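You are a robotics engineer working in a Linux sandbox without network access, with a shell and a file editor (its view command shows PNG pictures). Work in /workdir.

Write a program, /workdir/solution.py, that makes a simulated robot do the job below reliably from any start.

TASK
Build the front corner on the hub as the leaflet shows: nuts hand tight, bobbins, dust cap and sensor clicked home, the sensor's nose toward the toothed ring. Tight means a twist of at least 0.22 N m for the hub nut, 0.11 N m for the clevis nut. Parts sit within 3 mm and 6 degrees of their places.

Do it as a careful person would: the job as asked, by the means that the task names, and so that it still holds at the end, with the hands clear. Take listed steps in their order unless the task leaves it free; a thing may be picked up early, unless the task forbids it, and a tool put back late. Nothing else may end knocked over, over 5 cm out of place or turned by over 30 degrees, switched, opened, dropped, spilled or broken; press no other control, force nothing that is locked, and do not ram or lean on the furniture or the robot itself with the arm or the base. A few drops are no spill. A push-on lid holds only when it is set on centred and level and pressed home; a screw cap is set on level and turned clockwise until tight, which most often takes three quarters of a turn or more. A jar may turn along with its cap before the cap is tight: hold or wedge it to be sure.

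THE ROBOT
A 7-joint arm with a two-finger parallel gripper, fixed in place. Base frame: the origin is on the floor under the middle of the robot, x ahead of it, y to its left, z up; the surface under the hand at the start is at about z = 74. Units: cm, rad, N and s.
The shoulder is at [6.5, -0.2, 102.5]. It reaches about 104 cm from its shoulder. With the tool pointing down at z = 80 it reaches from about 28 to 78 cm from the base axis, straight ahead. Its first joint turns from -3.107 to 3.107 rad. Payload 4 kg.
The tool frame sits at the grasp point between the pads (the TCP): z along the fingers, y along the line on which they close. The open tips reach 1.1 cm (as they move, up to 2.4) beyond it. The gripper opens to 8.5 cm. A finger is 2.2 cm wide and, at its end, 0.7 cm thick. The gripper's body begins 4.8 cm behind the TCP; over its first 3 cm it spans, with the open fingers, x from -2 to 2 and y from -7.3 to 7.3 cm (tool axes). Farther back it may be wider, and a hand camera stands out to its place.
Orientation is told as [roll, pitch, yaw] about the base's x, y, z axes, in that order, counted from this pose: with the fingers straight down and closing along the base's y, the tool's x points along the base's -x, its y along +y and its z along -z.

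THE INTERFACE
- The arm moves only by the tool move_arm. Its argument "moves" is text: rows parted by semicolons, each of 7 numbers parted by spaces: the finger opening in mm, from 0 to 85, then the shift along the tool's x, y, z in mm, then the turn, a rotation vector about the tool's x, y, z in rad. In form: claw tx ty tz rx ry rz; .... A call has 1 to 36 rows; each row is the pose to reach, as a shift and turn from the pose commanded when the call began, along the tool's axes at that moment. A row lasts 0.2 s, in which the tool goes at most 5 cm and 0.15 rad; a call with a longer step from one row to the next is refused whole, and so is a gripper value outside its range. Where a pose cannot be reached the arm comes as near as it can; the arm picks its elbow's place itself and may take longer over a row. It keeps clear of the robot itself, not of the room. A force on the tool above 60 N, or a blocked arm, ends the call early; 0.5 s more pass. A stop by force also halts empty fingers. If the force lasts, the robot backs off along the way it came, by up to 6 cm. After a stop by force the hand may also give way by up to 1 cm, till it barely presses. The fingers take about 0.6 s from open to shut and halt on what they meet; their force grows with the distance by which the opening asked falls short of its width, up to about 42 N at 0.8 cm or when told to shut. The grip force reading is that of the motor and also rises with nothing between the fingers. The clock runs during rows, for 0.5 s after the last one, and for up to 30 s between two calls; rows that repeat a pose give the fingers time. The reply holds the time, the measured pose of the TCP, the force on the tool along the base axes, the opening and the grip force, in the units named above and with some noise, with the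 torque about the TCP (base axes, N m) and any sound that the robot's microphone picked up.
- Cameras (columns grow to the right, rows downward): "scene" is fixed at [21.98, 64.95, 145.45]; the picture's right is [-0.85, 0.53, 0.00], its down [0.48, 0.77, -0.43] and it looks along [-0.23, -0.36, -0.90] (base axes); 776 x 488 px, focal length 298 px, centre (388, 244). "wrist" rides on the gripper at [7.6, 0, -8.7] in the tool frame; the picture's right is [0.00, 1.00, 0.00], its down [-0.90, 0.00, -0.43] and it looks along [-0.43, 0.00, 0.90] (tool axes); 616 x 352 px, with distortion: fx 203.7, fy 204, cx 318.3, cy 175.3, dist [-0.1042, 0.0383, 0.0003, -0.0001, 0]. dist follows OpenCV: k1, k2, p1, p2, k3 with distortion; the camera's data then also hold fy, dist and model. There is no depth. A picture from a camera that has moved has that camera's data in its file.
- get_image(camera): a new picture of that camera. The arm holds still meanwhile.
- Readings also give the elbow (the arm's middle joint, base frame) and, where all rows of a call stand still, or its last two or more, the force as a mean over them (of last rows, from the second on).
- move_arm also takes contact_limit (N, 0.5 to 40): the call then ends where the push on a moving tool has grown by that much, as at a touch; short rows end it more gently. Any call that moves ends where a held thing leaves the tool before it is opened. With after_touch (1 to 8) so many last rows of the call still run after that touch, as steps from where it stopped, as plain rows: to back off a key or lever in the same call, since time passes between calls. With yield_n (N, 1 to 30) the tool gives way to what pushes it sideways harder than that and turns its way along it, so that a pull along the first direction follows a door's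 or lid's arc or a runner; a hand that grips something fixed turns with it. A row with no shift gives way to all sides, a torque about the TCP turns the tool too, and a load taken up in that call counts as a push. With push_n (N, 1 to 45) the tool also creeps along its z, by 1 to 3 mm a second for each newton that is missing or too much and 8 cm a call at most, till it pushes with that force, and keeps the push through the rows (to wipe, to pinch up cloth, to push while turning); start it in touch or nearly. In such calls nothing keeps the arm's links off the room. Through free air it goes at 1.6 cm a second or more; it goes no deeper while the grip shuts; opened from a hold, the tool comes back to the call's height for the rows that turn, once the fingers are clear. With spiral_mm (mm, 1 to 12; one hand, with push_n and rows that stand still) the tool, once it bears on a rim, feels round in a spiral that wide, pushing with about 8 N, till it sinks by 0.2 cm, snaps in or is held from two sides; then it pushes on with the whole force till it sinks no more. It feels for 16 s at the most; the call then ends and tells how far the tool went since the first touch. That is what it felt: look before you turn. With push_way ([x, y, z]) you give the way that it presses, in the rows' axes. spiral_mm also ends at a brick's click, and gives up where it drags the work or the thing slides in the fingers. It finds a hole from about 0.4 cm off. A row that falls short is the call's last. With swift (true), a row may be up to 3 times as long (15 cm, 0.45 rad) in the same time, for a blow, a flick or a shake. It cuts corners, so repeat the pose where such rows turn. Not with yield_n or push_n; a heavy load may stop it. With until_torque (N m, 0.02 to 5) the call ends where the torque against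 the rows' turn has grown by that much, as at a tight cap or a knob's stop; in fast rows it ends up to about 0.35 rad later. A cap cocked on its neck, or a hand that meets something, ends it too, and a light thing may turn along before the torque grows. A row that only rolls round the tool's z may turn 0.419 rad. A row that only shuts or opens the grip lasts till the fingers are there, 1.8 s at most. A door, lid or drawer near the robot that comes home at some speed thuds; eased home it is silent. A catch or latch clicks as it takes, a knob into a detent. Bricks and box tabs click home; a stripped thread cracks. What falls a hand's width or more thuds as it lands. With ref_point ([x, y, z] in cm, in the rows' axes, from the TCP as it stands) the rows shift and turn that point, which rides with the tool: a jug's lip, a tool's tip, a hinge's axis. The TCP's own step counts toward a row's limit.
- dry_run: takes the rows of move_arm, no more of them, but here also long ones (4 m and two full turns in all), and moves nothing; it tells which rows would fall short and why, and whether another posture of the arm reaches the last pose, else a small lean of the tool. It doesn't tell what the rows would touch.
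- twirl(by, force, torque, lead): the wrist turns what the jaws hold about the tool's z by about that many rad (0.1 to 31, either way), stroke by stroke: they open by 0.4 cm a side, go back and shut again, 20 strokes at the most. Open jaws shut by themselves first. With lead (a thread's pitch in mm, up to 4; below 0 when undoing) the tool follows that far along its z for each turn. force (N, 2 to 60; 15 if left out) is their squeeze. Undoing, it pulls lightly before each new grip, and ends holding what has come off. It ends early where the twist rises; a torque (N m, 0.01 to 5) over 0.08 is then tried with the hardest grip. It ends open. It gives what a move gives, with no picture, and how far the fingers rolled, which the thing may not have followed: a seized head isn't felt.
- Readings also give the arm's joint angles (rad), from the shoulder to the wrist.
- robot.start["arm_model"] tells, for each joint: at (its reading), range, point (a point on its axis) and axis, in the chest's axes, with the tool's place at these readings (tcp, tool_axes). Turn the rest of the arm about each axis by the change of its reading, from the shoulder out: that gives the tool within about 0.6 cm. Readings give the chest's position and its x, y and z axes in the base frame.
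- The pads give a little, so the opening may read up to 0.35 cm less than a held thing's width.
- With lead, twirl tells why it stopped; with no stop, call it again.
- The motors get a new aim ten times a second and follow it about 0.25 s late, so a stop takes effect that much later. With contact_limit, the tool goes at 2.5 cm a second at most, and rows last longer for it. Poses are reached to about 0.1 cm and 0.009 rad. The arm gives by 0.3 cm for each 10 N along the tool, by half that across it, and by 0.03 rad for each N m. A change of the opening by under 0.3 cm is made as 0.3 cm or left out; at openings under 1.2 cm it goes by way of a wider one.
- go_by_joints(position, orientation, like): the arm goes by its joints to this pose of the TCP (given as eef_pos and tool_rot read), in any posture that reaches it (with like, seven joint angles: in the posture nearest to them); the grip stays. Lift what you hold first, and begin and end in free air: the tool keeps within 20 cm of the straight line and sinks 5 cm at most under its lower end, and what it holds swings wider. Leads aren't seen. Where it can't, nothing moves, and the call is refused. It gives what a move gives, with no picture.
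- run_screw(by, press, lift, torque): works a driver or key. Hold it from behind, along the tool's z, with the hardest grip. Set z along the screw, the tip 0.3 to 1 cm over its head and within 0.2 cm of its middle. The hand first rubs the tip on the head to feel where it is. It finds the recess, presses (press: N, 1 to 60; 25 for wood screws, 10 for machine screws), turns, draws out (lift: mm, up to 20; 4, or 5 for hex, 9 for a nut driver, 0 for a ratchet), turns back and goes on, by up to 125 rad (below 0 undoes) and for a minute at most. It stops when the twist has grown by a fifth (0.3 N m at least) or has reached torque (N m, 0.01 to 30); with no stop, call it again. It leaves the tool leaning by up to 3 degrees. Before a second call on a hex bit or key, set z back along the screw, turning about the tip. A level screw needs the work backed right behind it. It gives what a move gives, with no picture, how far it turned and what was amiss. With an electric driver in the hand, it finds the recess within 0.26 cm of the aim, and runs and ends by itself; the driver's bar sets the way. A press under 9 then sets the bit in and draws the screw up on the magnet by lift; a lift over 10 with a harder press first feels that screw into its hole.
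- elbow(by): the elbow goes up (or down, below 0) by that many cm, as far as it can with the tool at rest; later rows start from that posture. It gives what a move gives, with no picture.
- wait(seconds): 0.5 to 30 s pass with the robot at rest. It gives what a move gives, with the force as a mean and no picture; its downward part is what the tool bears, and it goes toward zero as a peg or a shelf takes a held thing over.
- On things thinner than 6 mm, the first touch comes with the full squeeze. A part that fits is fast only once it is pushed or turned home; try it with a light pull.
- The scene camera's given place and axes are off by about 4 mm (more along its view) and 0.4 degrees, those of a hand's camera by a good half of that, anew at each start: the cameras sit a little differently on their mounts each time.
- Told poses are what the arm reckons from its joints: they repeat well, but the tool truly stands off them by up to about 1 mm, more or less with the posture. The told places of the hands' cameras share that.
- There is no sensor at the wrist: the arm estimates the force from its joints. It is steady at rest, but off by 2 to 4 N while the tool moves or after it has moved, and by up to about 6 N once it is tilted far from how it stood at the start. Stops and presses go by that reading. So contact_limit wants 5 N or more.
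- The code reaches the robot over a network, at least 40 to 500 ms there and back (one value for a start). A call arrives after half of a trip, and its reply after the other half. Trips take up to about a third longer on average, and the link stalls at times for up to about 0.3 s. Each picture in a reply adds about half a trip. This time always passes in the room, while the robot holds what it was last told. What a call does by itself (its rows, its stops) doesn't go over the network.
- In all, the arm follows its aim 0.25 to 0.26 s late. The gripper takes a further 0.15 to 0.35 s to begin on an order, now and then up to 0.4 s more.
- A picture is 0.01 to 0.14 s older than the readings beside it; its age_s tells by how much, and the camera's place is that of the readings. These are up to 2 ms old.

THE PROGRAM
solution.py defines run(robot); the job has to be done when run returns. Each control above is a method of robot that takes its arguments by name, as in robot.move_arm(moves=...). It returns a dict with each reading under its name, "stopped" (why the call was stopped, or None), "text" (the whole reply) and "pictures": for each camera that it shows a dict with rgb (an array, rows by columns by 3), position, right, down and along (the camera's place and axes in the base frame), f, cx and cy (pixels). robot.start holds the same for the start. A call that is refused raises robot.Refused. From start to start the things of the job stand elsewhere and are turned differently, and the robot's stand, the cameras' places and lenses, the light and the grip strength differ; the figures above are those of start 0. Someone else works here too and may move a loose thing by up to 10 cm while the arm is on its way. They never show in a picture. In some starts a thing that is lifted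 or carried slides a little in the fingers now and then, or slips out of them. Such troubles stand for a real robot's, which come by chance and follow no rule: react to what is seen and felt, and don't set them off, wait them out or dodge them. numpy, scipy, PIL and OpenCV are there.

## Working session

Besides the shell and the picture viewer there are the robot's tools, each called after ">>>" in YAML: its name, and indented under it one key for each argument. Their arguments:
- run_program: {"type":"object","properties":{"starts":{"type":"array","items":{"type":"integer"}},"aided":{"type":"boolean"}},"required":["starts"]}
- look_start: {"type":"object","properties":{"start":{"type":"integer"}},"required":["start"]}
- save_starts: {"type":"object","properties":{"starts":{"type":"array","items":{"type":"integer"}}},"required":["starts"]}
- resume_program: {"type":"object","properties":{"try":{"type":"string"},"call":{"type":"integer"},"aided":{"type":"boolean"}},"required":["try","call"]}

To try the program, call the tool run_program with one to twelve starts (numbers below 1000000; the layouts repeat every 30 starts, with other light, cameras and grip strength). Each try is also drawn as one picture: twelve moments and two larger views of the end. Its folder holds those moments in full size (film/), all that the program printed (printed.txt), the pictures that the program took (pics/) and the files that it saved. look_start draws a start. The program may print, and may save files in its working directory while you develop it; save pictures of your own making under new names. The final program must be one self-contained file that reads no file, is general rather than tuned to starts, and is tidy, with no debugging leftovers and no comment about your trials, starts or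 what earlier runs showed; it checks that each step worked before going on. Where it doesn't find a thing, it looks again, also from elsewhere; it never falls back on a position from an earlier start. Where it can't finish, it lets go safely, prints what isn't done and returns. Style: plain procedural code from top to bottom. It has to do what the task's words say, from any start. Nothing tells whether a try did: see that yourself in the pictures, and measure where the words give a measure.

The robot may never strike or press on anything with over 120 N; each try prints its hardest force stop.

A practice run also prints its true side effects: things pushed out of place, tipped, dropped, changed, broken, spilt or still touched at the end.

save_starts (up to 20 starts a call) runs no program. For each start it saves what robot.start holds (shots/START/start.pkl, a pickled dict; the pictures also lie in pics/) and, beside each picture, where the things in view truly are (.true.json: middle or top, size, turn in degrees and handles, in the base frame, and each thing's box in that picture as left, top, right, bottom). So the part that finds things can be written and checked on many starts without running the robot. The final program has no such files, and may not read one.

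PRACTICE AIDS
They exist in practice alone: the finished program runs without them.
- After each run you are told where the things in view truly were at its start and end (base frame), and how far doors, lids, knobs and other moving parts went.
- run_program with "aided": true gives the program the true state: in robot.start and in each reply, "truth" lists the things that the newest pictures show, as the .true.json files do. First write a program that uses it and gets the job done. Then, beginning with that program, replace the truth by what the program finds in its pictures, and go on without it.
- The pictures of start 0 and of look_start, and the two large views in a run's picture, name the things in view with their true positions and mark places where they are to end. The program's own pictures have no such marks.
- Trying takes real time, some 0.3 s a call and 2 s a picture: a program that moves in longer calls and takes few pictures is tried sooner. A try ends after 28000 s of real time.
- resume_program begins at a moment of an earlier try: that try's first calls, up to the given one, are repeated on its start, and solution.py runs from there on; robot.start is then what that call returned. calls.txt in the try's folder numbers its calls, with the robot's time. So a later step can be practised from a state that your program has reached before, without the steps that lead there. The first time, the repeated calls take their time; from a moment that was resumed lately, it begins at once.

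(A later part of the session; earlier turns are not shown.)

>>> run_program:
  starts: [110,115,116,118,119,120,100,101]

```text
start 110: the program ran to its end; ended at 644 s after 292 calls; force stops 0; side effects: none; picture: runs/051_start110/film.png
truly, at the start (base frame, cm): floating brake disc middle [15.4, 63.0, 75.8], turned -44.0 degrees; seal ring middle [10.6, 40.8, 74.4], turned -24.0 degrees; wheel bearing middle [18.0, 35.6, 74.6], turned -50.0 degrees; bearing spacer middle [29.5, 52.3, 74.7], turned 95.0 degrees; front upright middle [63.6, 22.8, 76.9], turned 159.0 degrees; wheel bearing middle [28.2, 31.2, 74.6], turned 178.0 degrees; toothed speed ring middle [32.4, 19.9, 74.5], turned -29.0 degrees; camber shim middle [62.2, 6.7, 75.3], turned 34.0 degrees; ball joint clevis middle [50.4, 5.1, 74.6], turned -58.0 degrees; hub nut middle [41.0, 11.8, 74.6], turned 140.0 degrees; dust cap middle [42.4, 19.0, 74.7], turned -65.0 degrees; speed sensor middle [54.7, 14.4, 76.3], turned -55.0 degrees; clevis nut middle [58.1, -2.7, 74.5], turned -49.0 degrees; clevis nut middle [61.9, 0.1, 74.5], turned 25.0 degrees; sensor rest middle [54.9, 14.1, 74.8], turned -55.0 degrees; shim rest middle [62.2, 6.7, 74.6], turned -56.0 degrees
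truly, at the end (base frame, cm): floating brake disc middle [37.9, 37.8, 78.8], turned 15.0 degrees; wheel bearing middle [37.5, 37.5, 83.5], turned -123.0 degrees; front upright middle [38.4, 36.6, 83.1], turned -45.0 degrees; toothed speed ring middle [37.5, 37.5, 84.7], turned -33.0 degrees; camber shim middle [62.2, 6.7, 75.3], turned 34.0 degrees; ball joint clevis middle [50.4, 5.1, 74.6], turned -58.0 degrees; drive bobbin middle [0.5, 54.6, 75.4], turned -43.0 degrees; drive bobbin middle [3.6, 51.7, 75.4], turned -43.0 degrees; drive bobbin middle [6.7, 48.8, 75.4], turned -27.0 degrees; drive bobbin middle [3.4, 57.6, 75.4], turned -43.0 degrees; drive bobbin middle [6.5, 54.8, 75.4], turned -43.0 degrees; drive bobbin middle [9.6, 52.0, 75.4], turned -42.0 degrees; hub nut middle [11.3, 48.4, 75.3], turned 76.0 degrees; dust cap middle [42.4, 19.0, 74.7], turned -65.0 degrees; speed sensor middle [54.7, 14.4, 76.3], turned -55.0 degrees; clevis nut middle [58.1, -2.7, 74.5], turned -49.0 degrees
Setback: the bearing is not where it was seen.
Setback: FORCED flip.
Setback: the fingers met something on their way to the hub nut.
Setback: the fingers met something on their way to the hub nut.
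Setback: the fingers met something on their way to the hub nut.
Setback: the fingers met something on their way to the hub nut.
Setback: the fingers met something on their way to the hub nut.
Setback: the fingers met something on their way to the hub nut.
Setback: the fingers met something on their way to the hub nut.
Stopped: the hub nut could not be fitted.
Not fitted: hub nut, dust cap, sensor, shim, clevis, clevis nut, clevis nut

start 115: the program ran to its end; ended at 2393 s after 827 calls; force stops 0; side effects: none; picture: runs/051_start115/film.png
truly, at the start (base frame, cm): floating brake disc middle [54.4, 37.7, 75.8], turned -91.0 degrees; seal ring middle [42.6, 23.5, 74.4], turned -99.0 degrees; wheel bearing middle [51.7, 22.4, 74.6], turned 177.0 degrees; bearing spacer middle [66.3, 4.5, 74.7], turned -141.0 degrees; front upright middle [71.0, -32.1, 76.9], turned 76.0 degrees; wheel bearing middle [63.2, 17.9, 74.6], turned 92.0 degrees; toothed speed ring middle [36.9, -1.4, 74.5], turned 6.0 degrees; camber shim middle [53.6, -36.4, 75.3], turned -17.0 degrees; ball joint clevis middle [39.3, -26.9, 74.6], turned -50.0 degrees; drive bobbin middle [34.5, 40.6, 75.4], turned -84.0 degrees; drive bobbin middle [35.0, 36.4, 75.4], turned -84.0 degrees; drive bobbin middle [35.4, 32.3, 75.4], turned -84.0 degrees; drive bobbin middle [38.7, 41.1, 75.4], turned -84.0 degrees; drive bobbin middle [39.1, 36.9, 75.4], turned -84.0 degrees; drive bobbin middle [39.6, 32.7, 75.4], turned -84.0 degrees; hub nut middle [37.3, -11.4, 74.6], turned -67.0 degrees
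truly, at the end (base frame, cm): floating brake disc middle [53.0, 5.1, 78.4], turned -30.0 degrees; front upright middle [53.0, 3.7, 83.1], turned -90.0 degrees; wheel bearing middle [53.0, 5.0, 83.5], turned 33.0 degrees; toothed speed ring middle [53.0, 5.0, 84.7], turned 13.0 degrees; camber shim middle [52.9, 12.9, 83.8], turned -90.0 degrees; ball joint clevis middle [52.9, 14.6, 84.6], turned -89.0 degrees; drive bobbin middle [33.8, 40.7, 75.4], turned -80.0 degrees; drive bobbin middle [31.7, 4.7, 75.0], turned 77.0 degrees; drive bobbin middle [34.7, 32.4, 75.4], turned -72.0 degrees; drive bobbin middle [37.9, 41.1, 75.4], turned -83.0 degrees; drive bobbin middle [38.3, 37.1, 75.4], turned -58.0 degrees; drive bobbin middle [38.7, 32.9, 75.4], turned -83.0 degrees; hub nut middle [53.0, 5.0, 85.9], turned -30.0 degrees; dust cap middle [53.0, 5.0, 87.2], turned -80.0 degrees; speed sensor middle [53.0, 0.8, 84.3], turned -89.0 degrees; clevis nut middle [55.2, 13.0, 85.7], turned 79.0 degrees
Setback: FORCED flip.
Setback: the fingers met something on their way to the hub nut.
Setback: the fingers met something on their way to the hub nut.
Setback: the fingers met something on their way to the hub nut.
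Setback: the fingers met something on their way to the hub nut.
Setback: the fingers met something on their way to the hub nut.
Setback: the hub nut does not take its thread.
Setback: FORCED drop at [147.   4. 137.].
Setback: FORCED flip.
Setback: FORCED leave.
Setback: the clevis nut does not take its thread.
Setback: the fingers met something on their way to the clevis nut.
Setback: the clevis nut does not take its thread.
Setback: FORCED drop at [102. -38. 136.].
Setback: the clevis nut has slid in the fingers.
All parts are fitted.

start 116: the program ran to its end; ended at 33 s after 15 calls; force stops 0; side effects: none; picture: runs/051_start116/film.png
truly, at the start (base frame, cm): floating brake disc middle [21.1, 65.6, 75.8], turned -58.0 degrees; seal ring middle [16.4, 39.9, 74.4], turned -51.0 degrees; wheel bearing middle [23.5, 36.0, 74.6], turned -43.0 degrees; bearing spacer middle [29.3, 29.9, 74.7], turned -7.0 degrees; front upright middle [66.0, 29.8, 76.9], turned 160.0 degrees; wheel bearing middle [29.0, 50.5, 74.6], turned -28.0 degrees; toothed speed ring middle [41.8, 20.7, 74.5], turned -35.0 degrees; camber shim middle [66.2, 10.7, 75.3], turned 52.0 degrees; ball joint clevis middle [53.8, 5.2, 74.6], turned -51.0 degrees; drive bobbin middle [4.2, 55.4, 75.4], turned -55.0 degrees; drive bobbin middle [6.6, 51.9, 75.4], turned -55.0 degrees; drive bobbin middle [9.0, 48.5, 75.4], turned -55.0 degrees; drive bobbin middle [7.7, 57.7, 75.4], turned -55.0 degrees; drive bobbin middle [10.0, 54.3, 75.4], turned -55.0 degrees; drive bobbin middle [12.4, 50.8, 75.4], turned -55.0 degrees; hub nut middle [48.0, 14.7, 74.6], turned -32.0 degrees
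truly, at the end (base frame, cm): floating brake disc middle [21.1, 65.6, 75.8], turned -58.0 degrees; seal ring middle [16.4, 39.9, 74.4], turned -51.0 degrees; wheel bearing middle [23.5, 36.0, 74.6], turned -43.0 degrees; bearing spacer middle [29.3, 29.9, 74.7], turned -7.0 degrees; front upright middle [66.0, 29.8, 76.9], turned 160.0 degrees; wheel bearing middle [29.0, 50.5, 74.6], turned -28.0 degrees; toothed speed ring middle [41.8, 20.7, 74.5], turned -35.0 degrees; camber shim middle [66.2, 10.7, 75.3], turned 52.0 degrees; ball joint clevis middle [53.8, 5.2, 74.6], turned -51.0 degrees; drive bobbin middle [4.2, 55.4, 75.4], turned -55.0 degrees; drive bobbin middle [6.6, 51.9, 75.4], turned -55.0 degrees; drive bobbin middle [9.0, 48.5, 75.4], turned -55.0 degrees; drive bobbin middle [7.7, 57.7, 75.4], turned -55.0 degrees; drive bobbin middle [10.0, 54.3, 75.4], turned -55.0 degrees; drive bobbin middle [12.4, 50.8, 75.4], turned -55.0 degrees; hub nut middle [48.0, 14.7, 74.6], turned -32.0 degrees
Stopped: the arm was stopped on its way.
Not fitted: brake disc, seal ring, bearing, spacer, upright, bearing, toothed ring, hub nut, dust cap, sensor, shim, clevis, clevis nut, clevis nut

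start 118: the program ran to its end; ended at 2003 s after 796 calls; force stops 0; side effects: none; picture: runs/051_start118/film.png
truly, at the start (base frame, cm): floating brake disc middle [28.5, 65.6, 75.8], turned -35.0 degrees; seal ring middle [21.9, 50.0, 74.4], turned -22.0 degrees; wheel bearing middle [34.6, 33.5, 74.6], turned -59.0 degrees; bearing spacer middle [44.0, 26.4, 74.7], turned -36.0 degrees; front upright middle [79.4, 21.7, 76.9], turned 105.0 degrees; wheel bearing middle [35.0, 47.4, 74.6], turned -164.0 degrees; toothed speed ring middle [50.2, 20.4, 74.5], turned 9.0 degrees; camber shim middle [72.6, 9.3, 75.3], turned 49.0 degrees; ball joint clevis middle [70.6, -5.4, 74.6], turned 180.0 degrees; drive bobbin middle [6.9, 56.8, 75.4], turned -34.0 degrees; drive bobbin middle [10.3, 54.5, 75.4], turned -34.0 degrees; drive bobbin middle [13.8, 52.2, 75.4], turned -34.0 degrees; drive bobbin middle [9.2, 60.3, 75.4], turned -34.0 degrees; drive bobbin middle [12.7, 58.0, 75.4], turned -34.0 degrees; drive bobbin middle [16.2, 55.7, 75.4], turned -34.0 degrees; hub nut middle [55.4, 12.6, 74.6], turned -21.0 degrees
truly, at the end (base frame, cm): floating brake disc middle [48.1, 40.9, 78.4], turned -105.0 degrees; wheel bearing middle [48.1, 41.1, 83.5], turned -24.0 degrees; front upright middle [49.1, 40.2, 83.2], turned -46.0 degrees; toothed speed ring middle [48.1, 41.0, 84.7], turned 14.0 degrees; ball joint clevis middle [41.5, 48.0, 84.6], turned -45.0 degrees; drive bobbin middle [6.9, 56.8, 75.4], turned -34.0 degrees; drive bobbin middle [10.3, 54.5, 75.4], turned -34.0 degrees; drive bobbin middle [13.8, 52.2, 75.4], turned -34.0 degrees; drive bobbin middle [9.2, 60.3, 75.4], turned -34.0 degrees; drive bobbin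 middle [12.7, 58.0, 75.4], turned -34.0 degrees; drive bobbin middle [16.2, 55.7, 75.4], turned -34.0 degrees; hub nut middle [48.1, 41.0, 85.9], turned 135.0 degrees; dust cap middle [48.1, 41.0, 87.2], turned -36.0 degrees; speed sensor middle [51.1, 38.1, 84.3], turned -46.0 degrees; clevis nut middle [47.2, 37.2, 79.2], turned -109.0 degrees; clevis nut middle [44.2, 48.4, 85.7], turned -118.0 degrees
Setback: FORCED flip.
Setback: the hub nut does not take its thread.
Setback: FORCED drop at [136. -23. 134.].
Setback: FORCED flip.
Setback: FORCED leave.
Setback: the clevis nut does not take its thread.
Setback: the fingers did not close well on the clevis nut.
Setback: FORCED drop at [-44. -37. 158.].
Setback: the fingers met something on their way to the clevis nut.
Setback: the fingers met something on their way to the clevis nut.
Setback: the fingers did not close well on the clevis nut.
Setback: the fingers did not close well on the clevis nut.
Setback: the fingers did not close well on the clevis nut.
Setback: the fingers did not close well on the clevis nut.
Setback: the fingers did not close well on the clevis nut.
Stopped: the clevis nut could not be fitted.
Not fitted: clevis nut

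start 119: the program ran to its end; ended at 540 s after 285 calls; force stops 0; side effects: none; picture: runs/051_start119/film.png
truly, at the start (base frame, cm): floating brake disc middle [71.3, 41.9, 75.8], turned -84.0 degrees; seal ring middle [58.6, 27.0, 74.4], turned 72.0 degrees; wheel bearing middle [70.6, 26.0, 74.6], turned -56.0 degrees; bearing spacer middle [54.5, 4.9, 74.7], turned 121.0 degrees; front upright middle [79.6, -16.9, 76.9], turned 80.0 degrees; wheel bearing middle [83.1, 29.9, 74.6], turned -172.0 degrees; toothed speed ring middle [50.5, -4.2, 74.5], turned -109.0 degrees; camber shim middle [68.9, -31.1, 75.3], turned -16.0 degrees; ball joint clevis middle [53.3, -21.3, 74.6], turned -22.0 degrees; drive bobbin middle [51.6, 46.2, 75.4], turned -104.0 degrees; drive bobbin middle [50.6, 42.1, 75.4], turned -104.0 degrees; drive bobbin middle [49.6, 38.0, 75.4], turned -104.0 degrees; drive bobbin middle [55.7, 45.2, 75.4], turned -104.0 degrees; drive bobbin middle [54.7, 41.1, 75.4], turned -104.0 degrees; drive bobbin middle [53.7, 37.0, 75.4], turned -104.0 degrees; hub nut middle [54.0, -11.4, 74.6], turned -94.0 degrees
truly, at the end (base frame, cm): floating brake disc middle [68.0, 9.9, 78.4], turned 30.0 degrees; wheel bearing middle [68.0, 10.0, 83.5], turned -101.0 degrees; front upright middle [68.0, 8.7, 83.1], turned -90.0 degrees; toothed speed ring middle [68.0, 10.0, 84.7], turned -107.0 degrees; camber shim middle [68.9, -31.1, 75.3], turned -16.0 degrees; ball joint clevis middle [53.3, -21.3, 74.6], turned -22.0 degrees; drive bobbin middle [51.9, 45.7, 75.4], turned -101.0 degrees; drive bobbin middle [51.2, 41.6, 75.4], turned -101.0 degrees; drive bobbin middle [50.3, 37.6, 75.4], turned -101.0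 degrees; drive bobbin middle [56.1, 44.9, 75.4], turned -101.0 degrees; drive bobbin middle [55.3, 40.8, 75.4], turned -101.0 degrees; drive bobbin middle [54.6, 36.7, 75.4], turned -102.0 degrees; hub nut middle [51.5, 33.1, 75.3], turned -151.0 degrees; dust cap middle [63.4, -7.8, 74.7], turned -93.0 degrees; speed sensor middle [61.8, -14.8, 76.3], turned -56.0 degrees; clevis nut middle [63.7, -32.8, 74.5], turned -111.0 degrees
Setback: FORCED flip.
Setback: the fingers met something on their way to the hub nut.
Setback: the fingers met something on their way to the hub nut.
Setback: the fingers met something on their way to the hub nut.
Setback: the fingers met something on their way to the hub nut.
Setback: the fingers met something on their way to the hub nut.
Setback: the fingers met something on their way to the hub nut.
Setback: the fingers met something on their way to the hub nut.
Stopped: the hub nut could not be fitted.
Not fitted: hub nut, dust cap, sensor, shim, clevis, clevis nut, clevis nut

start 120: the program ran to its end; ended at 1831 s after 662 calls; force stops 0; side effects: none; picture: runs/051_start120/film.png
truly, at the start (base frame, cm): floating brake disc middle [22.6, 65.4, 75.8], turned -20.0 degrees; seal ring middle [12.8, 51.4, 74.4], turned -176.0 degrees; wheel bearing middle [29.4, 29.7, 74.6], turned -55.0 degrees; bearing spacer middle [22.8, 39.1, 74.7], turned 105.0 degrees; front upright middle [75.8, 32.0, 76.9], turned -79.0 degrees; wheel bearing middle [54.4, 48.0, 74.6], turned -110.0 degrees; toothed speed ring middle [38.9, 24.8, 74.5], turned -76.0 degrees; camber shim middle [68.6, 19.1, 75.3], turned 21.0 degrees; ball joint clevis middle [49.6, 12.0, 74.6], turned 87.0 degrees; drive bobbin middle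 [-2.0, 58.9, 75.4], turned -47.0 degrees; drive bobbin middle [0.9, 55.9, 75.4], turned -47.0 degrees; drive bobbin middle [3.8, 52.8, 75.4], turned -47.0 degrees; drive bobbin middle [1.1, 61.8, 75.4], turned -47.0 degrees; drive bobbin middle [4.0, 58.7, 75.4], turned -47.0 degrees; drive bobbin middle [6.8, 55.7, 75.4], turned -47.0 degrees; hub nut middle [43.1, 17.3, 74.6], turned -36.0 degrees
truly, at the end (base frame, cm): floating brake disc middle [37.5, 44.6, 78.4], turned -45.0 degrees; front upright middle [38.4, 43.7, 83.2], turned -45.0 degrees; wheel bearing middle [37.5, 44.6, 83.5], turned -139.0 degrees; toothed speed ring middle [37.5, 44.5, 84.7], turned -77.0 degrees; ball joint clevis middle [30.7, 51.4, 84.6], turned -45.0 degrees; drive bobbin middle [-2.0, 58.9, 75.4], turned -47.0 degrees; drive bobbin middle [0.9, 55.9, 75.4], turned -47.0 degrees; drive bobbin middle [3.8, 52.8, 75.4], turned -47.0 degrees; drive bobbin middle [1.1, 61.8, 75.4], turned -47.0 degrees; drive bobbin middle [4.0, 58.7, 75.4], turned -47.0 degrees; drive bobbin middle [6.8, 55.7, 75.4], turned -47.0 degrees; hub nut middle [37.5, 44.5, 85.9], turned -45.0 degrees; dust cap middle [37.5, 44.5, 87.2], turned -71.0 degrees; speed sensor middle [40.5, 41.6, 84.3], turned -45.0 degrees; clevis nut middle [30.3, 48.7, 85.7], turned -57.0 degrees; clevis nut middle [33.4, 51.8, 85.7], turned -117.0 degrees
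Setback: FORCED flip.
Setback: FORCED leave.
Setback: the hub nut does not take its thread.
Setback: FORCED drop at [158.  19. 138.].
Setback: FORCED flip.
Setback: the clevis nut does not take its thread.
Setback: FORCED drop at [381. -56.  82.].
All parts are fitted.

start 100: the program ran to its end; ended at 927 s after 435 calls; force stops 0; side effects: none; picture: runs/051_start100/film.png
truly, at the start (base frame, cm): floating brake disc middle [26.3, 72.8, 75.8], turned -55.0 degrees; seal ring middle [21.6, 53.2, 74.4], turned -80.0 degrees; wheel bearing middle [37.4, 60.4, 74.6], turned -110.0 degrees; bearing spacer middle [52.5, 20.6, 74.7], turned -16.0 degrees; front upright middle [75.6, 37.7, 76.9], turned 127.0 degrees; wheel bearing middle [48.3, 69.2, 74.6], turned 115.0 degrees; toothed speed ring middle [46.4, 29.1, 74.5], turned -72.0 degrees; camber shim middle [71.5, 13.7, 75.3], turned 43.0 degrees; ball joint clevis middle [59.7, 14.9, 74.6], turned 108.0 degrees; drive bobbin middle [6.8, 64.1, 75.4], turned -41.0 degrees; drive bobbin middle [9.9, 61.3, 75.4], turned -41.0 degrees; drive bobbin middle [13.1, 58.5, 75.4], turned -41.0 degrees; drive bobbin middle [9.5, 67.2, 75.4], turned -41.0 degrees; drive bobbin middle [12.7, 64.4, 75.4], turned -41.0 degrees; drive bobbin middle [15.8, 61.7, 75.4], turned -41.0 degrees; hub nut middle [65.5, 24.9, 74.6], turned -14.0 degrees
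truly, at the end (base frame, cm): floating brake disc middle [48.1, 48.1, 78.4], turned 15.0 degrees; wheel bearing middle [48.1, 48.1, 83.5], turned -169.0 degrees; front upright middle [49.0, 47.2, 83.1], turned -45.0 degrees; toothed speed ring middle [48.1, 48.0, 84.7], turned -77.0 degrees; camber shim middle [18.0, 4.0, 4.7], turned -164.0 degrees; ball joint clevis middle [59.7, 14.9, 74.6], turned 108.0 degrees; drive bobbin middle [6.8, 64.1, 75.4], turned -41.0 degrees; drive bobbin middle [9.9, 61.3, 75.4], turned -41.0 degrees; drive bobbin middle [13.1, 58.5, 75.4], turned -41.0 degrees; drive bobbin middle [9.5, 67.2, 75.4], turned -41.0 degrees; drive bobbin middle [12.7, 64.4, 75.4], turned -41.0 degrees; drive bobbin middle [15.8, 61.7, 75.4], turned -41.0 degrees; hub nut middle [48.1, 48.1, 85.9], turned 76.0 degrees; dust cap middle [48.1, 48.1, 87.4], turned 21.0 degrees; speed sensor middle [51.1, 45.1, 84.3], turned -44.0 degrees; clevis nut middle [76.1, 9.4, 74.5], turned -14.0 degrees
Setback: the fingers did not close well on the seal ring.
Setback: FORCED flip.
Setback: the hub nut does not take its thread.
Setback: FORCED drop at [ -9. -12. 172.].
Setback: no shim is to be seen.
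Stopped: the shim could not be fitted.
Not fitted: shim, clevis, clevis nut, clevis nut

start 101: the program ran to its end; ended at 1529 s after 747 calls; force stops 0; side effects: none; picture: runs/051_start101/film.png
truly, at the start (base frame, cm): floating brake disc middle [31.6, 71.3, 75.8], turned -56.0 degrees; seal ring middle [25.4, 53.1, 74.4], turned -30.0 degrees; wheel bearing middle [42.4, 57.7, 74.6], turned 73.0 degrees; bearing spacer middle [33.9, 44.9, 74.7], turned -77.0 degrees; front upright middle [86.0, 30.8, 76.9], turned -124.0 degrees; wheel bearing middle [37.7, 35.5, 74.6], turned -57.0 degrees; toothed speed ring middle [46.5, 27.2, 74.5], turned -5.0 degrees; camber shim middle [74.3, 15.1, 75.3], turned 32.0 degrees; ball joint clevis middle [63.8, 7.6, 74.6], turned -45.0 degrees; drive bobbin middle [11.9, 61.9, 75.4], turned -49.0 degrees; drive bobbin middle [14.6, 58.7, 75.4], turned -49.0 degrees; drive bobbin middle [17.4, 55.5, 75.4], turned -49.0 degrees; drive bobbin middle [15.1, 64.6, 75.4], turned -49.0 degrees; drive bobbin middle [17.8, 61.4, 75.4], turned -49.0 degrees; drive bobbin middle [20.5, 58.2, 75.4], turned -49.0 degrees; hub nut middle [50.8, 19.8, 74.6], turned 40.0 degrees
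truly, at the end (base frame, cm): floating brake disc middle [51.6, 44.5, 78.4], turned -105.0 degrees; wheel bearing middle [51.6, 44.5, 83.5], turned 25.0 degrees; front upright middle [52.5, 43.6, 83.2], turned -45.0 degrees; toothed speed ring middle [51.6, 44.5, 84.7], turned -4.0 degrees; camber shim middle [46.0, 50.2, 83.8], turned 134.0 degrees; ball joint clevis middle [44.8, 51.4, 84.6], turned -46.0 degrees; drive bobbin middle [11.9, 61.9, 75.4], turned -49.0 degrees; drive bobbin middle [14.6, 58.7, 75.4], turned -49.0 degrees; drive bobbin middle [17.4, 55.5, 75.4], turned -49.0 degrees; drive bobbin middle [15.1, 64.6, 75.4], turned -49.0 degrees; drive bobbin middle [17.8, 61.4, 75.4], turned -49.0 degrees; drive bobbin middle [20.5, 58.2, 75.4], turned -49.0 degrees; hub nut middle [51.6, 44.6, 85.9], turned 75.0 degrees; dust cap middle [51.6, 44.6, 87.2], turned -73.0 degrees; speed sensor middle [54.5, 41.6, 84.3], turned -45.0 degrees; clevis nut middle [77.5, 7.7, 74.5], turned -71.0 degrees
Setback: FORCED flip.
Setback: FORCED leave.
Setback: the hub nut does not take its thread.
Setback: FORCED drop at [336. -45.  85.].
Setback: FORCED flip.
Setback: the fingers met something on their way to the clevis nut.
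Setback: the fingers did not close well on the clevis nut.
Setback: the clevis nut does not take its thread.
Setback: the fingers met something on their way to the clevis nut.
Setback: the fingers did not close well on the clevis nut.
Setback: the fingers met something on their way to the clevis nut.
Setback: the fingers did not close well on the clevis nut.
Stopped: the clevis nut could not be fitted.
Not fitted: clevis nut, clevis nut
```

```bash
cd /workdir; ./R 051 | grep "^####\|!!\|<stop\| lay " | sed 's/examine [a-z ]*/ex /g; s/ wrist [-0-9.]*//g; s/ width [0-9.]*//g; s/ over [-0-9.]*//g; s/the clevis nut //g; s/the hub nut //g; s/H[0-9.]*\[[^]]*\] ([^)]*)/H/g' | cut -c1-1100
```

```text
##### runs/051_start100
1 seal ring: #54 !! the fingers did not close well on the seal ring #68 ex 1.18 at [-141 -176 3.] [0 0 1.] H H L-4.9 L-0.1 =1.0(-0.5 0.0 -0.2) 
4 upright: h #126 lay tilt 0.46 [453 34 -0.] 1.0 h h h L-0.1 =0.99(0.1 -0.3 -0.6) 
7 hub nut: #186 !! FORCED flip #188 lay tilt 0.0 [-250 -170 12.] -1.0 #203 ex 0.96 at [-250 -170 5.] [0 0 1.] #203 retrieve 15.2 tilt -0.45 #210 lay tilt 1.12 [ 236 -167 23.] 0.0 #225 ex 0.67 at [ 229 -175 20.] [-0.98 0.19 0 ] #225 retrieve -0.7 tilt -0.45 h #232 lay tilt 1.11 [ -86 -163 4.] 1.0 h L-3.7 #248 !! does not take its thread #250 lay tilt 0.0 [-249 -170 12.] -1.0 #265 ex 0.97 at [-250 -170 6.] [0 0 1.] #265 retrieve 15.3 tilt -0.45 #272 lay tilt 1.12 [ 236 -167 23.] 0.0 #289 ex 0.66 at [ 235 -154 20.] [-0.96 0.27 0 ] #289 retrieve -0.8 tilt -0.45 H #296 lay tilt 1.11 [ -87 -163 4.] 1.0 h L-0.5 L3.8 L1.3 L0.34 =0.99(0.6 -0.1 0.4) 
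10 shim: thud #386 !! FORCED drop at [ -9 -12 172.] #430 !! no shim is to be seen
##### runs/051_start101
7 hub nut: #149 !! FORCED flip #151 lay tilt 0.0 [-250 -170 12.] -1.0 #166 ex 0.96 at [-250 -169 6.] [0 0 1.] #166 retrieve 15.2 tilt -0.45 #173 lay tilt 1.12 [-239 -161 23.] 0.0 #188 ex 0.64 at [-227 -167 20.] [-0.8 -0.6 0 ] #188 retrieve -1.1 tilt -0.45 H #195 lay tilt 1.1 [-136 -163 4.] 1.0 h L-4.2 #212 !! FORCED leave =0.96(0.2 0.5 -1.0) L-3.48 L-5.98 #232 !! does not take its thread #234 lay tilt 0.0 [-251 -170 12.] -1.0 #249 ex 0.94 at [-250 -169 5.] [0 0 1.] #249 retrieve 15.3 tilt -0.45 #256 lay tilt 1.12 [-239 -161 23.] -0.0 #271 ex 0.64 at [-227 -166 20.] [-0.8 -0.6 0 ] #271 retrieve 7.0 tilt 0.0 #278 lay tilt 0.0 [-255 -173 20.] 0.0 #293 ex 0.65 at [-250 -170 20.] [-0.89 -0.46 0 ] #293 retrieve -0.9 tilt -0.45 H #300 lay tilt 1.11 [-136 -163 4.] 1.0 h L-0.4 L3.8 L1.3 L0.29 =0.87(0.1 0.2 0.1) 
10 shim: #392 !! FORCED drop at [336 -45 85.] #406 ex 1.08 at [372 -47 14.] [0 0 1.] h L-2.4 =0.96(-0.3 -0.8 -1.2) 
12 clevis nut: #440 !! FORCED flip #442 lay tilt 0.0 [-250 -170 11.] -1.0 #457 ex 0.75 at [-251 -171 5.] [0 0 1.] #457 retrieve 15.7 tilt -0.45 #464 lay tilt 1.12 [-237 -160 13.] 0.0 #479 ex 0.42 at [-234 -154 6.] [-0.7 -0.72 -0 ] #485 ex 0.55 at [-48 8 23.] [-0.22 -0.76 0.61] #485 retrieve 150.1 tilt 0.3 #489 !! the fingers met something on their way to =0.27c0.0(0.4 -0.1 -0.5) lean0.08 #511 ex -0.02 at [-43 0 127.] [ 0.27 -0.09 0.96] #517 ex 0.36 at [-39 -31 96.] [-0.91 0.3 0.28] #535 ex 0.42 at [-234 -154 7.] [0.67 0.74 0 ] #541 ex 0.97 at [ 3 -43 59.] [0.97 0.26 0 ] #541 retrieve 41.3 tilt 1.15 #546 !! the fingers did not close well on #562 ex 0.46 at [-234 -154 6.] [-0.74 -0.67 -0 ] #562 retrieve 3.0 tilt -0.45 H #569 lay tilt 1.11 [-131 -160 4.] 1.0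 h L-4.4 #586 !! does not take its thread #588 lay tilt 0.0 [-250 -170 11.] -1.0 #603 ex 0.79 at [-251 -170 5.] [0 0 1.] #603 retrieve 15.9 tilt -0.45 #610 lay tilt 1.12 [-236 -160 12.] 0.0 #625 ex 0.46 at [-234 -152 6.] [-0.64 -0.77 0 ] #625 retrieve 7.1 tilt 0.0 #632 lay tilt 0.0 [-255 -173 7.] -0.0 #647 ex 0.33 at [-248 -171 6.] [
##### runs/051_start110
2 bearing: c0.41 #57 !! the bearing is not where it was seen #72 ex 1.14 at [ -21 -110 6.] [0 0 1.] H h L-4.3 =0.99(-0.1 -0.1 0.1) 
7 hub nut: #159 !! FORCED flip #161 lay tilt 0.0 [-275 -120 12.] -1.0 #176 ex 1.0 at [-274 -121 14.] [ 0.36 -0.02 0.93] #176 retrieve 4.8 tilt 0.0 #180 !! the fingers met something on their way to #194 ex 0.97 at [-273 -121 14.] [ 0.36 -0.02 0.93] #194 retrieve 5.7 tilt 0.0 #198 !! the fingers met something on their way to #212 ex 0.98 at [-274 -121 13.] [ 0.35 -0.01 0.94] #212 retrieve 8.0 tilt -0.45 #216 !! the fingers met something on their way to #230 ex 0.97 at [-273 -121 14.] [ 0.35 -0.01 0.94] #230 retrieve 8.1 tilt -0.45 #234 !! the fingers met something on their way to #248 ex 0.98 at [-273 -121 13.] [ 0.35 -0.01 0.94] #248 retrieve 8.6 tilt -0.45 #252 !! the fingers met something on their way to #266 ex 0.96 at [-273 -121 13.] [ 0.35 -0.02 0.94] #266 retrieve 9.0 tilt -0.45 #270 !! the fingers met something on their way to #284 ex 0.98 at [-273 -121 13.] [ 0.34 -0.02 0.94] #284 retrieve 15.1 tilt 0.9 #288 !! the fingers met something on their way to the hub nut
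##### runs/051_start115
7 hub nut: #140 !! FORCED flip #142 lay tilt 0.0 [-325 -145 12.] -1.0 #157 ex 0.9 at [-326 -145 25.] [-0.18 -0.15 0.97] #157 retrieve 5.2 tilt 0.0 #161 !! the fingers met something on their way to #175 ex 0.89 at [-326 -145 25.] [-0.19 -0.14 0.97] #175 retrieve 10.3 tilt -0.45 #179 !! the fingers met something on their way to #193 ex 0.87 at [-326 -145 24.] [-0.19 -0.14 0.97] #193 retrieve 10.5 tilt -0.45 #200 lay tilt 1.25 [-320 -135 24.] -0.07 #215 ex 0.97 at [-322 -86 5.] [0 0 1.] #215 retrieve 15.8 tilt -0.45 #219 !! the fingers met something on their way to #233 ex 0.97 at [-322 -86 5.] [0 0 1.] #233 retrieve 20.3 tilt 0.0 #237 !! the fingers met something on their way to #251 ex 0.97 at [-322 -86 6.] [0 0 1.] #251 retrieve 25.9 tilt -0.45 #255 !! the fingers met something on their way to #269 ex 0.97 at [-322 -86 5.] [0 0 1.] #269 retrieve 26.4 tilt 0.3 #276 lay tilt 0.3 [-323 -141 12.] -1.0 #291 ex 0.9 at [-323 -141 20.] [0 0 1.] #291 retrieve 15.8 tilt -0.45 #298 lay tilt 1.12 [ 411 -128 23.] 0.0 #315 ex 0.66 at [ 421 -122 20.] [-0.84 0.55 0 ] #315 retrieve -1.1 tilt -0.45 h 
10 shim: #472 !! FORCED drop at [147 4 137.] #486 ex 1.12 at [190 -30 1.] [0 0 1.] h L-3.4 =0.96(0.3 -0.4 -0.1) 
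12 clevis nut: #524 !! FORCED flip #526 lay tilt 0.0 [300 -45 11.] -1.0 #541 ex 0.77 at [300 -45 5.] [0 0 1.] #541 retrieve 15.7 tilt -0.45 #548 lay tilt 1.12 [288 -34 13.] 0.0 #563 ex 0.53 at [280 -32 7.] [ 0.82 -0.57 -0 ] #563 retrieve 2.7 tilt -0.45 H #570 lay tilt 1.12 [-184 -32 5.] 1.0 h L-4.5 #591 !! FORCED leave =0.87(-0.6 -0.1 -0.6) L-2.24 L-3.9 L-5.57 #613 !! does not take its thread #616 lay tilt 0.0 [300 -45 11.] -1.0 #634 ex 1.0 at [ -5 5 137.] [-0.2 0.72 0.66] #634 retrieve 128.4 tilt 0.3 #638 !! the fingers met something on their way to #664 ex 0.87 at [-164 180 5.] [-0.01 1 0 ] #664 retrieve 29.5 tilt 1.15 h #673 lay tilt -0.42 [245 -32 2.] 1.0 h L-4.4 #690 !! does not take its thread #692 lay tilt 0.0 [300 -45 11.] -1.0 #707 ex 0.76 at [299 -45 5.] [0 0 1.] #707 retrieve 15.9 tilt -0.45 #714 lay tilt 1.12 [287 -34 12.] 0.0 #729 ex 0.59 at [287 -29 8.] [-0.66 0.75 0 ] #729 retrieve 2.3 tilt -0.45 H #736 lay tilt 1.12 [-184 -32 4.] 1.0 h L0.9 L4.53 L2.87 L1.2 L0.2 =1.0(0.1 0.9 0.3) 
13 clevis nut: thud #775 !! FORCED drop at [102 -38 136.] #789 ex 0.82 at [154 -43 5.] [0 0 1.] H #795 !! has slid in the fingers H #798 lay tilt 0.02 [-202 -42 0.] 1.0 h L0.3 L4.53 L2.87 L1.2 L0.28 =1.0(0.2 0.6 0.9)
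##### runs/051_start116
#12 <stopped in row 11: the arm was blocked (arm near the robot's body); th>Traceback (most recent call last):
  File "<stdin>", line 22, in <module>
IndexError: list index out of range
```

```bash
cd /workdir; ./G 051_start116 0 20 230; ./G 048_start116 9 14 200; cat src/50_hub.py | sed -n '/def circle_hub/,/^def calibrate/p'; ./R 051_start100 | grep "dust cap\|sensor"
```

```text
 #0 t=0 p=105.0,447.7,1046.4 w=1.67 F=0.0,0.0,0.0 M=0.00,0.00,0.00 o=85.3 g=0 q=-0.0,1.4,0.0,1.4,1.7 
 #1 t=6 take_posture<find_hub p=360.4,351.1,1032.6 w=-0.00 F=1.9,0.2,0.1 M=-0.01,0.08,0.15 o=85.3 g=0 q=0.1,1.8,-0.0,0.8,0.0 
 #3 t=10 drive<move p=-60.6,3.6,178.2 w=-1.81 F=-0.3,0.4,-0.2 M=-0.05,0.02,0.11 o=85.3 g=0 q=0.3,1.3,-0.2,1.2,-1.6 
 #5 t=15 drive<move p=40.2,10.6,179.1 w=1.25 F=0.9,1.2,0.9 M=-0.21,0.14,0.24 o=85.3 g=0 q=-0.4,1.3,0.3,1.2,1.1 
 #6 t=17 drive<move p=59.5,12.1,178.7 w=1.81 F=0.4,-0.1,0.3 M=0.01,0.02,0.19 o=85.3 g=0 q=-0.5,1.3,0.4,1.2,1.6 
 #8 t=21 drive<move p=6.3,-89.4,176.9 w=0.00 F=2.0,0.3,-0.6 M=0.08,0.18,0.33 o=85.3 g=0 q=0.0,2.3,-0.2,0.1,0.2 
 #10 t=24 drive<move p=3.5,-50.7,178.9 w=0.00 F=0.7,-0.0,1.2 M=-0.06,0.08,0.10 o=85.3 g=0 q=0.2,1.6,-0.1,1.0,0.1 
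hub [409.95 410.6 740.2 ] -45.01 mount [-2.32 0.8 -2.69 1.6 0.49 0.64] [-0. -1.13 -0.65 -0.23 0.12 -0.26 0.03] [1. 0.99 0.99 1. 1. ]
 #12 t=24 calibrate<prepare p=5.7,-50.7,176.0 w=0.00 F=0.7,0.0,1.2 M=-0.06,0.08,0.10 o=85.3 g=0 q=0.2,1.6,-0.1,1.0,0.1 
 #12 t=27 drive<travel p=-269.6,-166.6,192.3 w=-0.70 F=1.4,1.7,0.7 M=-0.18,0.11,0.18 o=85.3 g=0 q=0.2,1.7,0.0,0.9,-0.7 stops so far: 1 | stopped in row 11: the arm was blocked (arm near the robot's body); 
 #13 t=28 set_claw<regroup p=-269.1,-166.3,192.3 w=-0.70 F=0.9,1.3,0.7 M=-0.14,0.01,0.18 o=85.3 g=0 q=0.2,1.7,0.0,0.9,-0.7 stops so far: 1
 #14 t=30 drive<move p=-268.9,-170.1,222.1 w=-0.70 F=1.0,1.4,-0.8 M=-0.10,0.10,0.04 o=85.3 g=0 q=0.2,1.6,0.0,1.0,-0.7 stops so far: 1
 #15 t=33 drive<travel p=0.4,-90.6,300.5 w=-0.10 F=2.0,1.6,0.1 M=-0.13,0.24,0.32 o=85.3 g=0 q=0.3,1.5,-0.1,1.3,0.0 stops so far: 1
 #10 t=24 drive<move p=3.2,-50.6,178.6 w=0.00 F=0.6,-0.1,1.5 M=-0.04,0.07,0.12 o=85.3 g=0 q=0.2,1.6,-0.1,1.0,0.1 
hub [409.95 410.56 740.12] -45.0 mount [-2.34 0.8 -2.69 1.66 0.72 0.51] [-0. -0.98 -0.49 -0.21 0.19 -0.12 0.08] [1. 0.99 0.99 1. 1. ]
 #12 t=24 calibrate<prepare p=5.3,-50.6,175.7 w=0.00 F=0.6,-0.1,1.5 M=-0.04,0.07,0.12 o=85.3 g=0 q=0.2,1.6,-0.1,1.0,0.1 
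 #12 t=28 drive<travel p=-279.7,-172.1,193.2 w=-0.73 F=2.5,1.5,0.8 M=-0.11,0.31,0.23 o=85.3 g=0 q=0.2,1.7,0.0,0.9,-0.8 
 #14 t=30 drive<move p=50.2,-172.1,193.7 w=0.02 F=-0.1,-0.1,-0.3 M=-0.03,-0.06,0.10 o=85.3 g=0 q=0.3,2.1,-0.1,0.7,0.1 
def circle_hub(job):
    """Finds the hub and looks at it from several sides."""
    job['hub'], view = find_hub(job)
    views = [view]
    place, out = job['hub'][:3, 3], bearing_of(job['hub'][:3, 3])
    for turn, aside, height, tilt in ((-1.7, 15, 265, 0), (1.7, 15, 265, 0), (0, -70, 290, 0.55), (0, 25, 265, 0)):
        move(job, overhead(place + aside * heading(out + turn), out + turn, height, tilt))
        views.append(look(job))
    return views


def calibrate(job, views):
8 dust cap: H0.99[-0.5 -0.1 -51 -9] (0.99 -0.2) L-1.2 snap T1.7 T1.2 =1.0(-0.1 0.2 -0.3) 
9 sensor: h h h L-0.1 =0.91(0.4 -0.1 1.6) yaw0.012 T1.5 snap T0.3 =0.89(0.2 0.1 0.4) yaw0.015 
```

```bash
cd /workdir && n=$(grep "== 8 dust" runs/051_start100/log.txt | sed 's/.*call \([0-9]*\).*/\1/'); ./G 051_start100 $((n+8)) $((n+26)) 200 | sed 's/M=[^ ]* //; s/q=[^ ]* //'; for r in 040 044 045; do ./R $r | grep "dust cap:" | cut -c13-90; done
```

```text
 held dust cap 0.99 [ -0.5 0.04 -0.05 -1.83 -50.93 -9.15] [ 0.01 0.04 25.11]
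 closely 0.99 [-0.19 0.04 -0.29 -0.23 -6.42 -9.55]
 base 0.97 [ 0.14 -0.39 -0.04 -0.46]
 off [-0.33 -0.27 15.2 -4.86 4.62 10.89]
 #333 t=763 drive<move p=0.1,-1.2,162.3 w=-0.07 F=1.6,-2.0,0.2 o=31.6 g=35 
 miss [-0.26 -0.13 -0.5 5.02 1.71 1.87]
 #334 t=764 lower<slide_on p=0.1,-0.9,150.6 w=-0.07 F=1.4,-0.4,3.4 o=31.6 g=35 
 left -1.2
 #335 t=766 set_claw<let_go p=0.1,-1.3,150.6 w=-0.07 F=0.8,-0.5,-1.2 o=40.9 g=0 
 #336 t=768 drive<move p=-0.4,-1.1,175.6 w=-0.08 F=0.5,-0.2,-0.7 o=40.9 g=0 
 #337 t=769 set_claw<click_home p=-0.4,-1.1,175.6 w=-0.08 F=0.6,-0.4,-0.6 o=0.0 g=22 
 #338 t=770 drive<move p=-0.4,-0.9,169.2 w=-0.08 F=0.3,-1.1,1.0 o=0.0 g=22 
 #339 t=772 lower<click_home p=0.8,-0.6,164.9 w=-0.07 F=-1.3,-0.6,0.0 o=0.0 g=25 heard: snap | stopped in row 2: touch
 top at 1.7
 #340 t=773 click_home<fit_part p=0.8,-0.8,164.4 w=-0.07 F=-0.5,-7.0,20.4 o=0.0 g=24 
 top at 1.2
 #341 t=774 drive<move p=-0.8,-0.0,168.3 w=-0.07 F=0.4,-1.1,-0.7 o=0.0 g=22 
 #342 t=776 drive<move p=-0.4,-0.0,211.3 w=-0.08 F=1.2,-1.6,-0.6 o=44.4 g=0 
RES dust cap 1.0 [-0.06 0.24 -0.26] lean 0.017 yaw -0.0 colour 0.99
== 9 sensor: resume at call 343 real 853
 plan sensor 7.2 lean 0.0
 #344 t=780 drive<travel p=214.9,6.8,101.2 w=-1.24 F=0.0,-0.4,-0.2 o=31.6 g=0 
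 close sensor [(0.88, array([-0.76, 0.73, -0.38, 0. , 0. , -0.04])), (0.07, array([-50.88, 22.7 , -0.05, -0. , 0. , -1.11]))]
 plan sensor 4.4 lean 0.0
 #346 t=782 drive<move p=213.4,7.2,80.5 w=-1.27 F=-0.7,-0.6,-2.4 o=31.6 g=0 
 #347 t=783 drive<move p=212.9,7.4,66.8 w=-1.28 F=0.2,-0.5,-0.9 o=31.6 g=0 
 #348 t=785 lower<take p=213.1,7.6,45.0 w=-1.28 F=1.0,-1.1,-0.8 o=31.6 g=0 
 miss [ 0.02 0.28 -0.12 0.82 0.58 -1.57]
 #349 t=786 set_claw<close_on p=213.1,7.6,45.2 w=-1.28 F=1.2,-1.2,-0.6 o=15.9 g=35 
 #350 t=790 drive<travel p=44.7,-0.2,155.1 w=-1.57 F=0.4,0.4,-0.0 o=15.9 g=35 
 h h L3.0 L-0.5 T1.2 snap T-0.3 =0.99c0.59(-0.1 -0.0 -1.1) 
 h L-0.8 T1.1 snap T-0.3 =0.96c0.42(0.1 0.1 -0.7) #350 !! the dust cap does no
 h L3.5 snap L-1.9 T-0.3 T-0.6 =0.97(0.1 0.5 0.1) 
 h L-0.7 T1.3 snap T-0.4 =0.98c0.67(-0.1 0.0 -0.8) 
 h L-1.2 T1.2 snap T-0.5 =0.99(-0.1 0.2 -1.2) 
 h L2.6 L2.6 H0.97[-0.9 -0.2 -52 32] (0.98 -0.5) H0.98[-0.3 -0.8 -58 10] (0.97
 h h L3.2 L-0.2 T1.3 snap T-0.4 =0.95(-0.1 0.4 -0.6) 
 h L-0.6 T1.0 snap T-0.7 =0.99(0.0 0.2 -1.0) 
 h L3.3 L-1.0 T0.8 snap T-0.7 =0.98(0.2 0.4 -0.1) 
 h L3.2 L2.2 T1.0 snap T-0.5 =0.98(0.0 -0.0 -1.4) 
 h L-0.7 T1.5 snap T-0.2 =0.99(-0.1 -0.1 -0.6) 
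 H0.98[-0.3 -0.1 -82 -9] (0.99 0.1) L3.2 snap L-2.2 T0.0 T-0.4 =0.96(-0.1 -0.0
 h L3.1 L-1.1 T1.1 snap T-0.4 =0.95(0.1 -0.2 -0.5) 
 h L-0.6 T1.6 snap T0.2 =0.99(0.2 0.1 -1.0) lean0.026 
 h L-0.9 T1.6 snap T-0.2 =0.96(0.0 -0.0 -1.7) 
 h L-1.0 T2.0 snap T0.5 =0.99(0.2 -0.6 -0.6) 
 h L-0.8 T1.0 snap T-0.9 =0.98(0.1 0.2 -1.2) 
 #306 !! the dust cap slipped out of the fingers #320 examine dust cap 0.8 at 
 h L-1.0 T1.3 snap T-0.4 =0.96(0.1 0.4 -0.3) 
 h L3.6 L-0.5 T1.4 snap T-0.3 =0.97(-0.1 0.1 -0.8) 
 h L3.1 L-0.2 T1.3 snap T-0.7 =1.0(0.3 -0.2 -1.1) 
 h L3.3 L-0.6 T1.3 snap T-0.5 =0.95(-0.1 0.4 -0.4) 
 H1.0[-1.2 0.2 -59 7] (1.0 -0.7) L2.6 L-1.7 T1.1 snap T-0.6 =0.98(0.2 0.2 -0.9
 h L-0.7 T1.6 snap T-0.3 =0.99(0.0 0.0 -0.2) 
```

```bash
cd /workdir && grep -l "blocked" runs/*/log.txt | while read f; do echo $f; grep "blocked" $f | sed 's/  */ /g' | cut -c1-330 | head -3; done; sed -n 11,14p runs/051_start116/calls.txt | cut -c1-900; ls runs/051_start116/film
```

```text
runs/039_start12/log.txt
 #316 t=534 drive<travel p=-39.6,13.2,148.9 w=0.06 F=0.1,-1.5,0.0 M=0.28,0.21,0.04 o=35.2 g=0 q=-0.8,1.4,0.8,1.2,-0.6 stops so far: 1 | stopped in row 10: the arm was blocked; the commanded pose is now the measured one
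runs/044_start82/log.txt
 #151 t=285 drive<move p=276.6,-67.3,65.8 w=-1.46 F=-1.3,-3.8,-0.9 M=0.45,-0.02,0.32 o=18.9 g=39 q=1.2,1.4,-0.2,1.0,-1.8 the wrist leant on something, up to 47 N | hardest press of base, trunk or arm so far: 42 N | stops so far: 1 | stopped in row 5: the arm was blocked (hand on something outside); the commanded pose is now the 
runs/051_start116/log.txt
 #12 t=27 drive<travel p=-269.6,-166.6,192.3 w=-0.70 F=1.4,1.7,0.7 M=-0.18,0.11,0.18 o=85.3 g=0 q=0.2,1.7,0.0,0.9,-0.7 stops so far: 1 | stopped in row 11: the arm was blocked (arm near the robot's body); the commanded pose is now the measured one
11 23.8 s get_image
12 27.0 s move_arm
13 27.9 s move_arm
14 29.9 s move_arm
00_0s.png
01_6s.png
02_6s.png
03_15s.png
04_15s.png
05_21s.png
06_21s.png
07_27s.png
08_27s.png
09_33s.png
10_33s.png
11_33s.png
```

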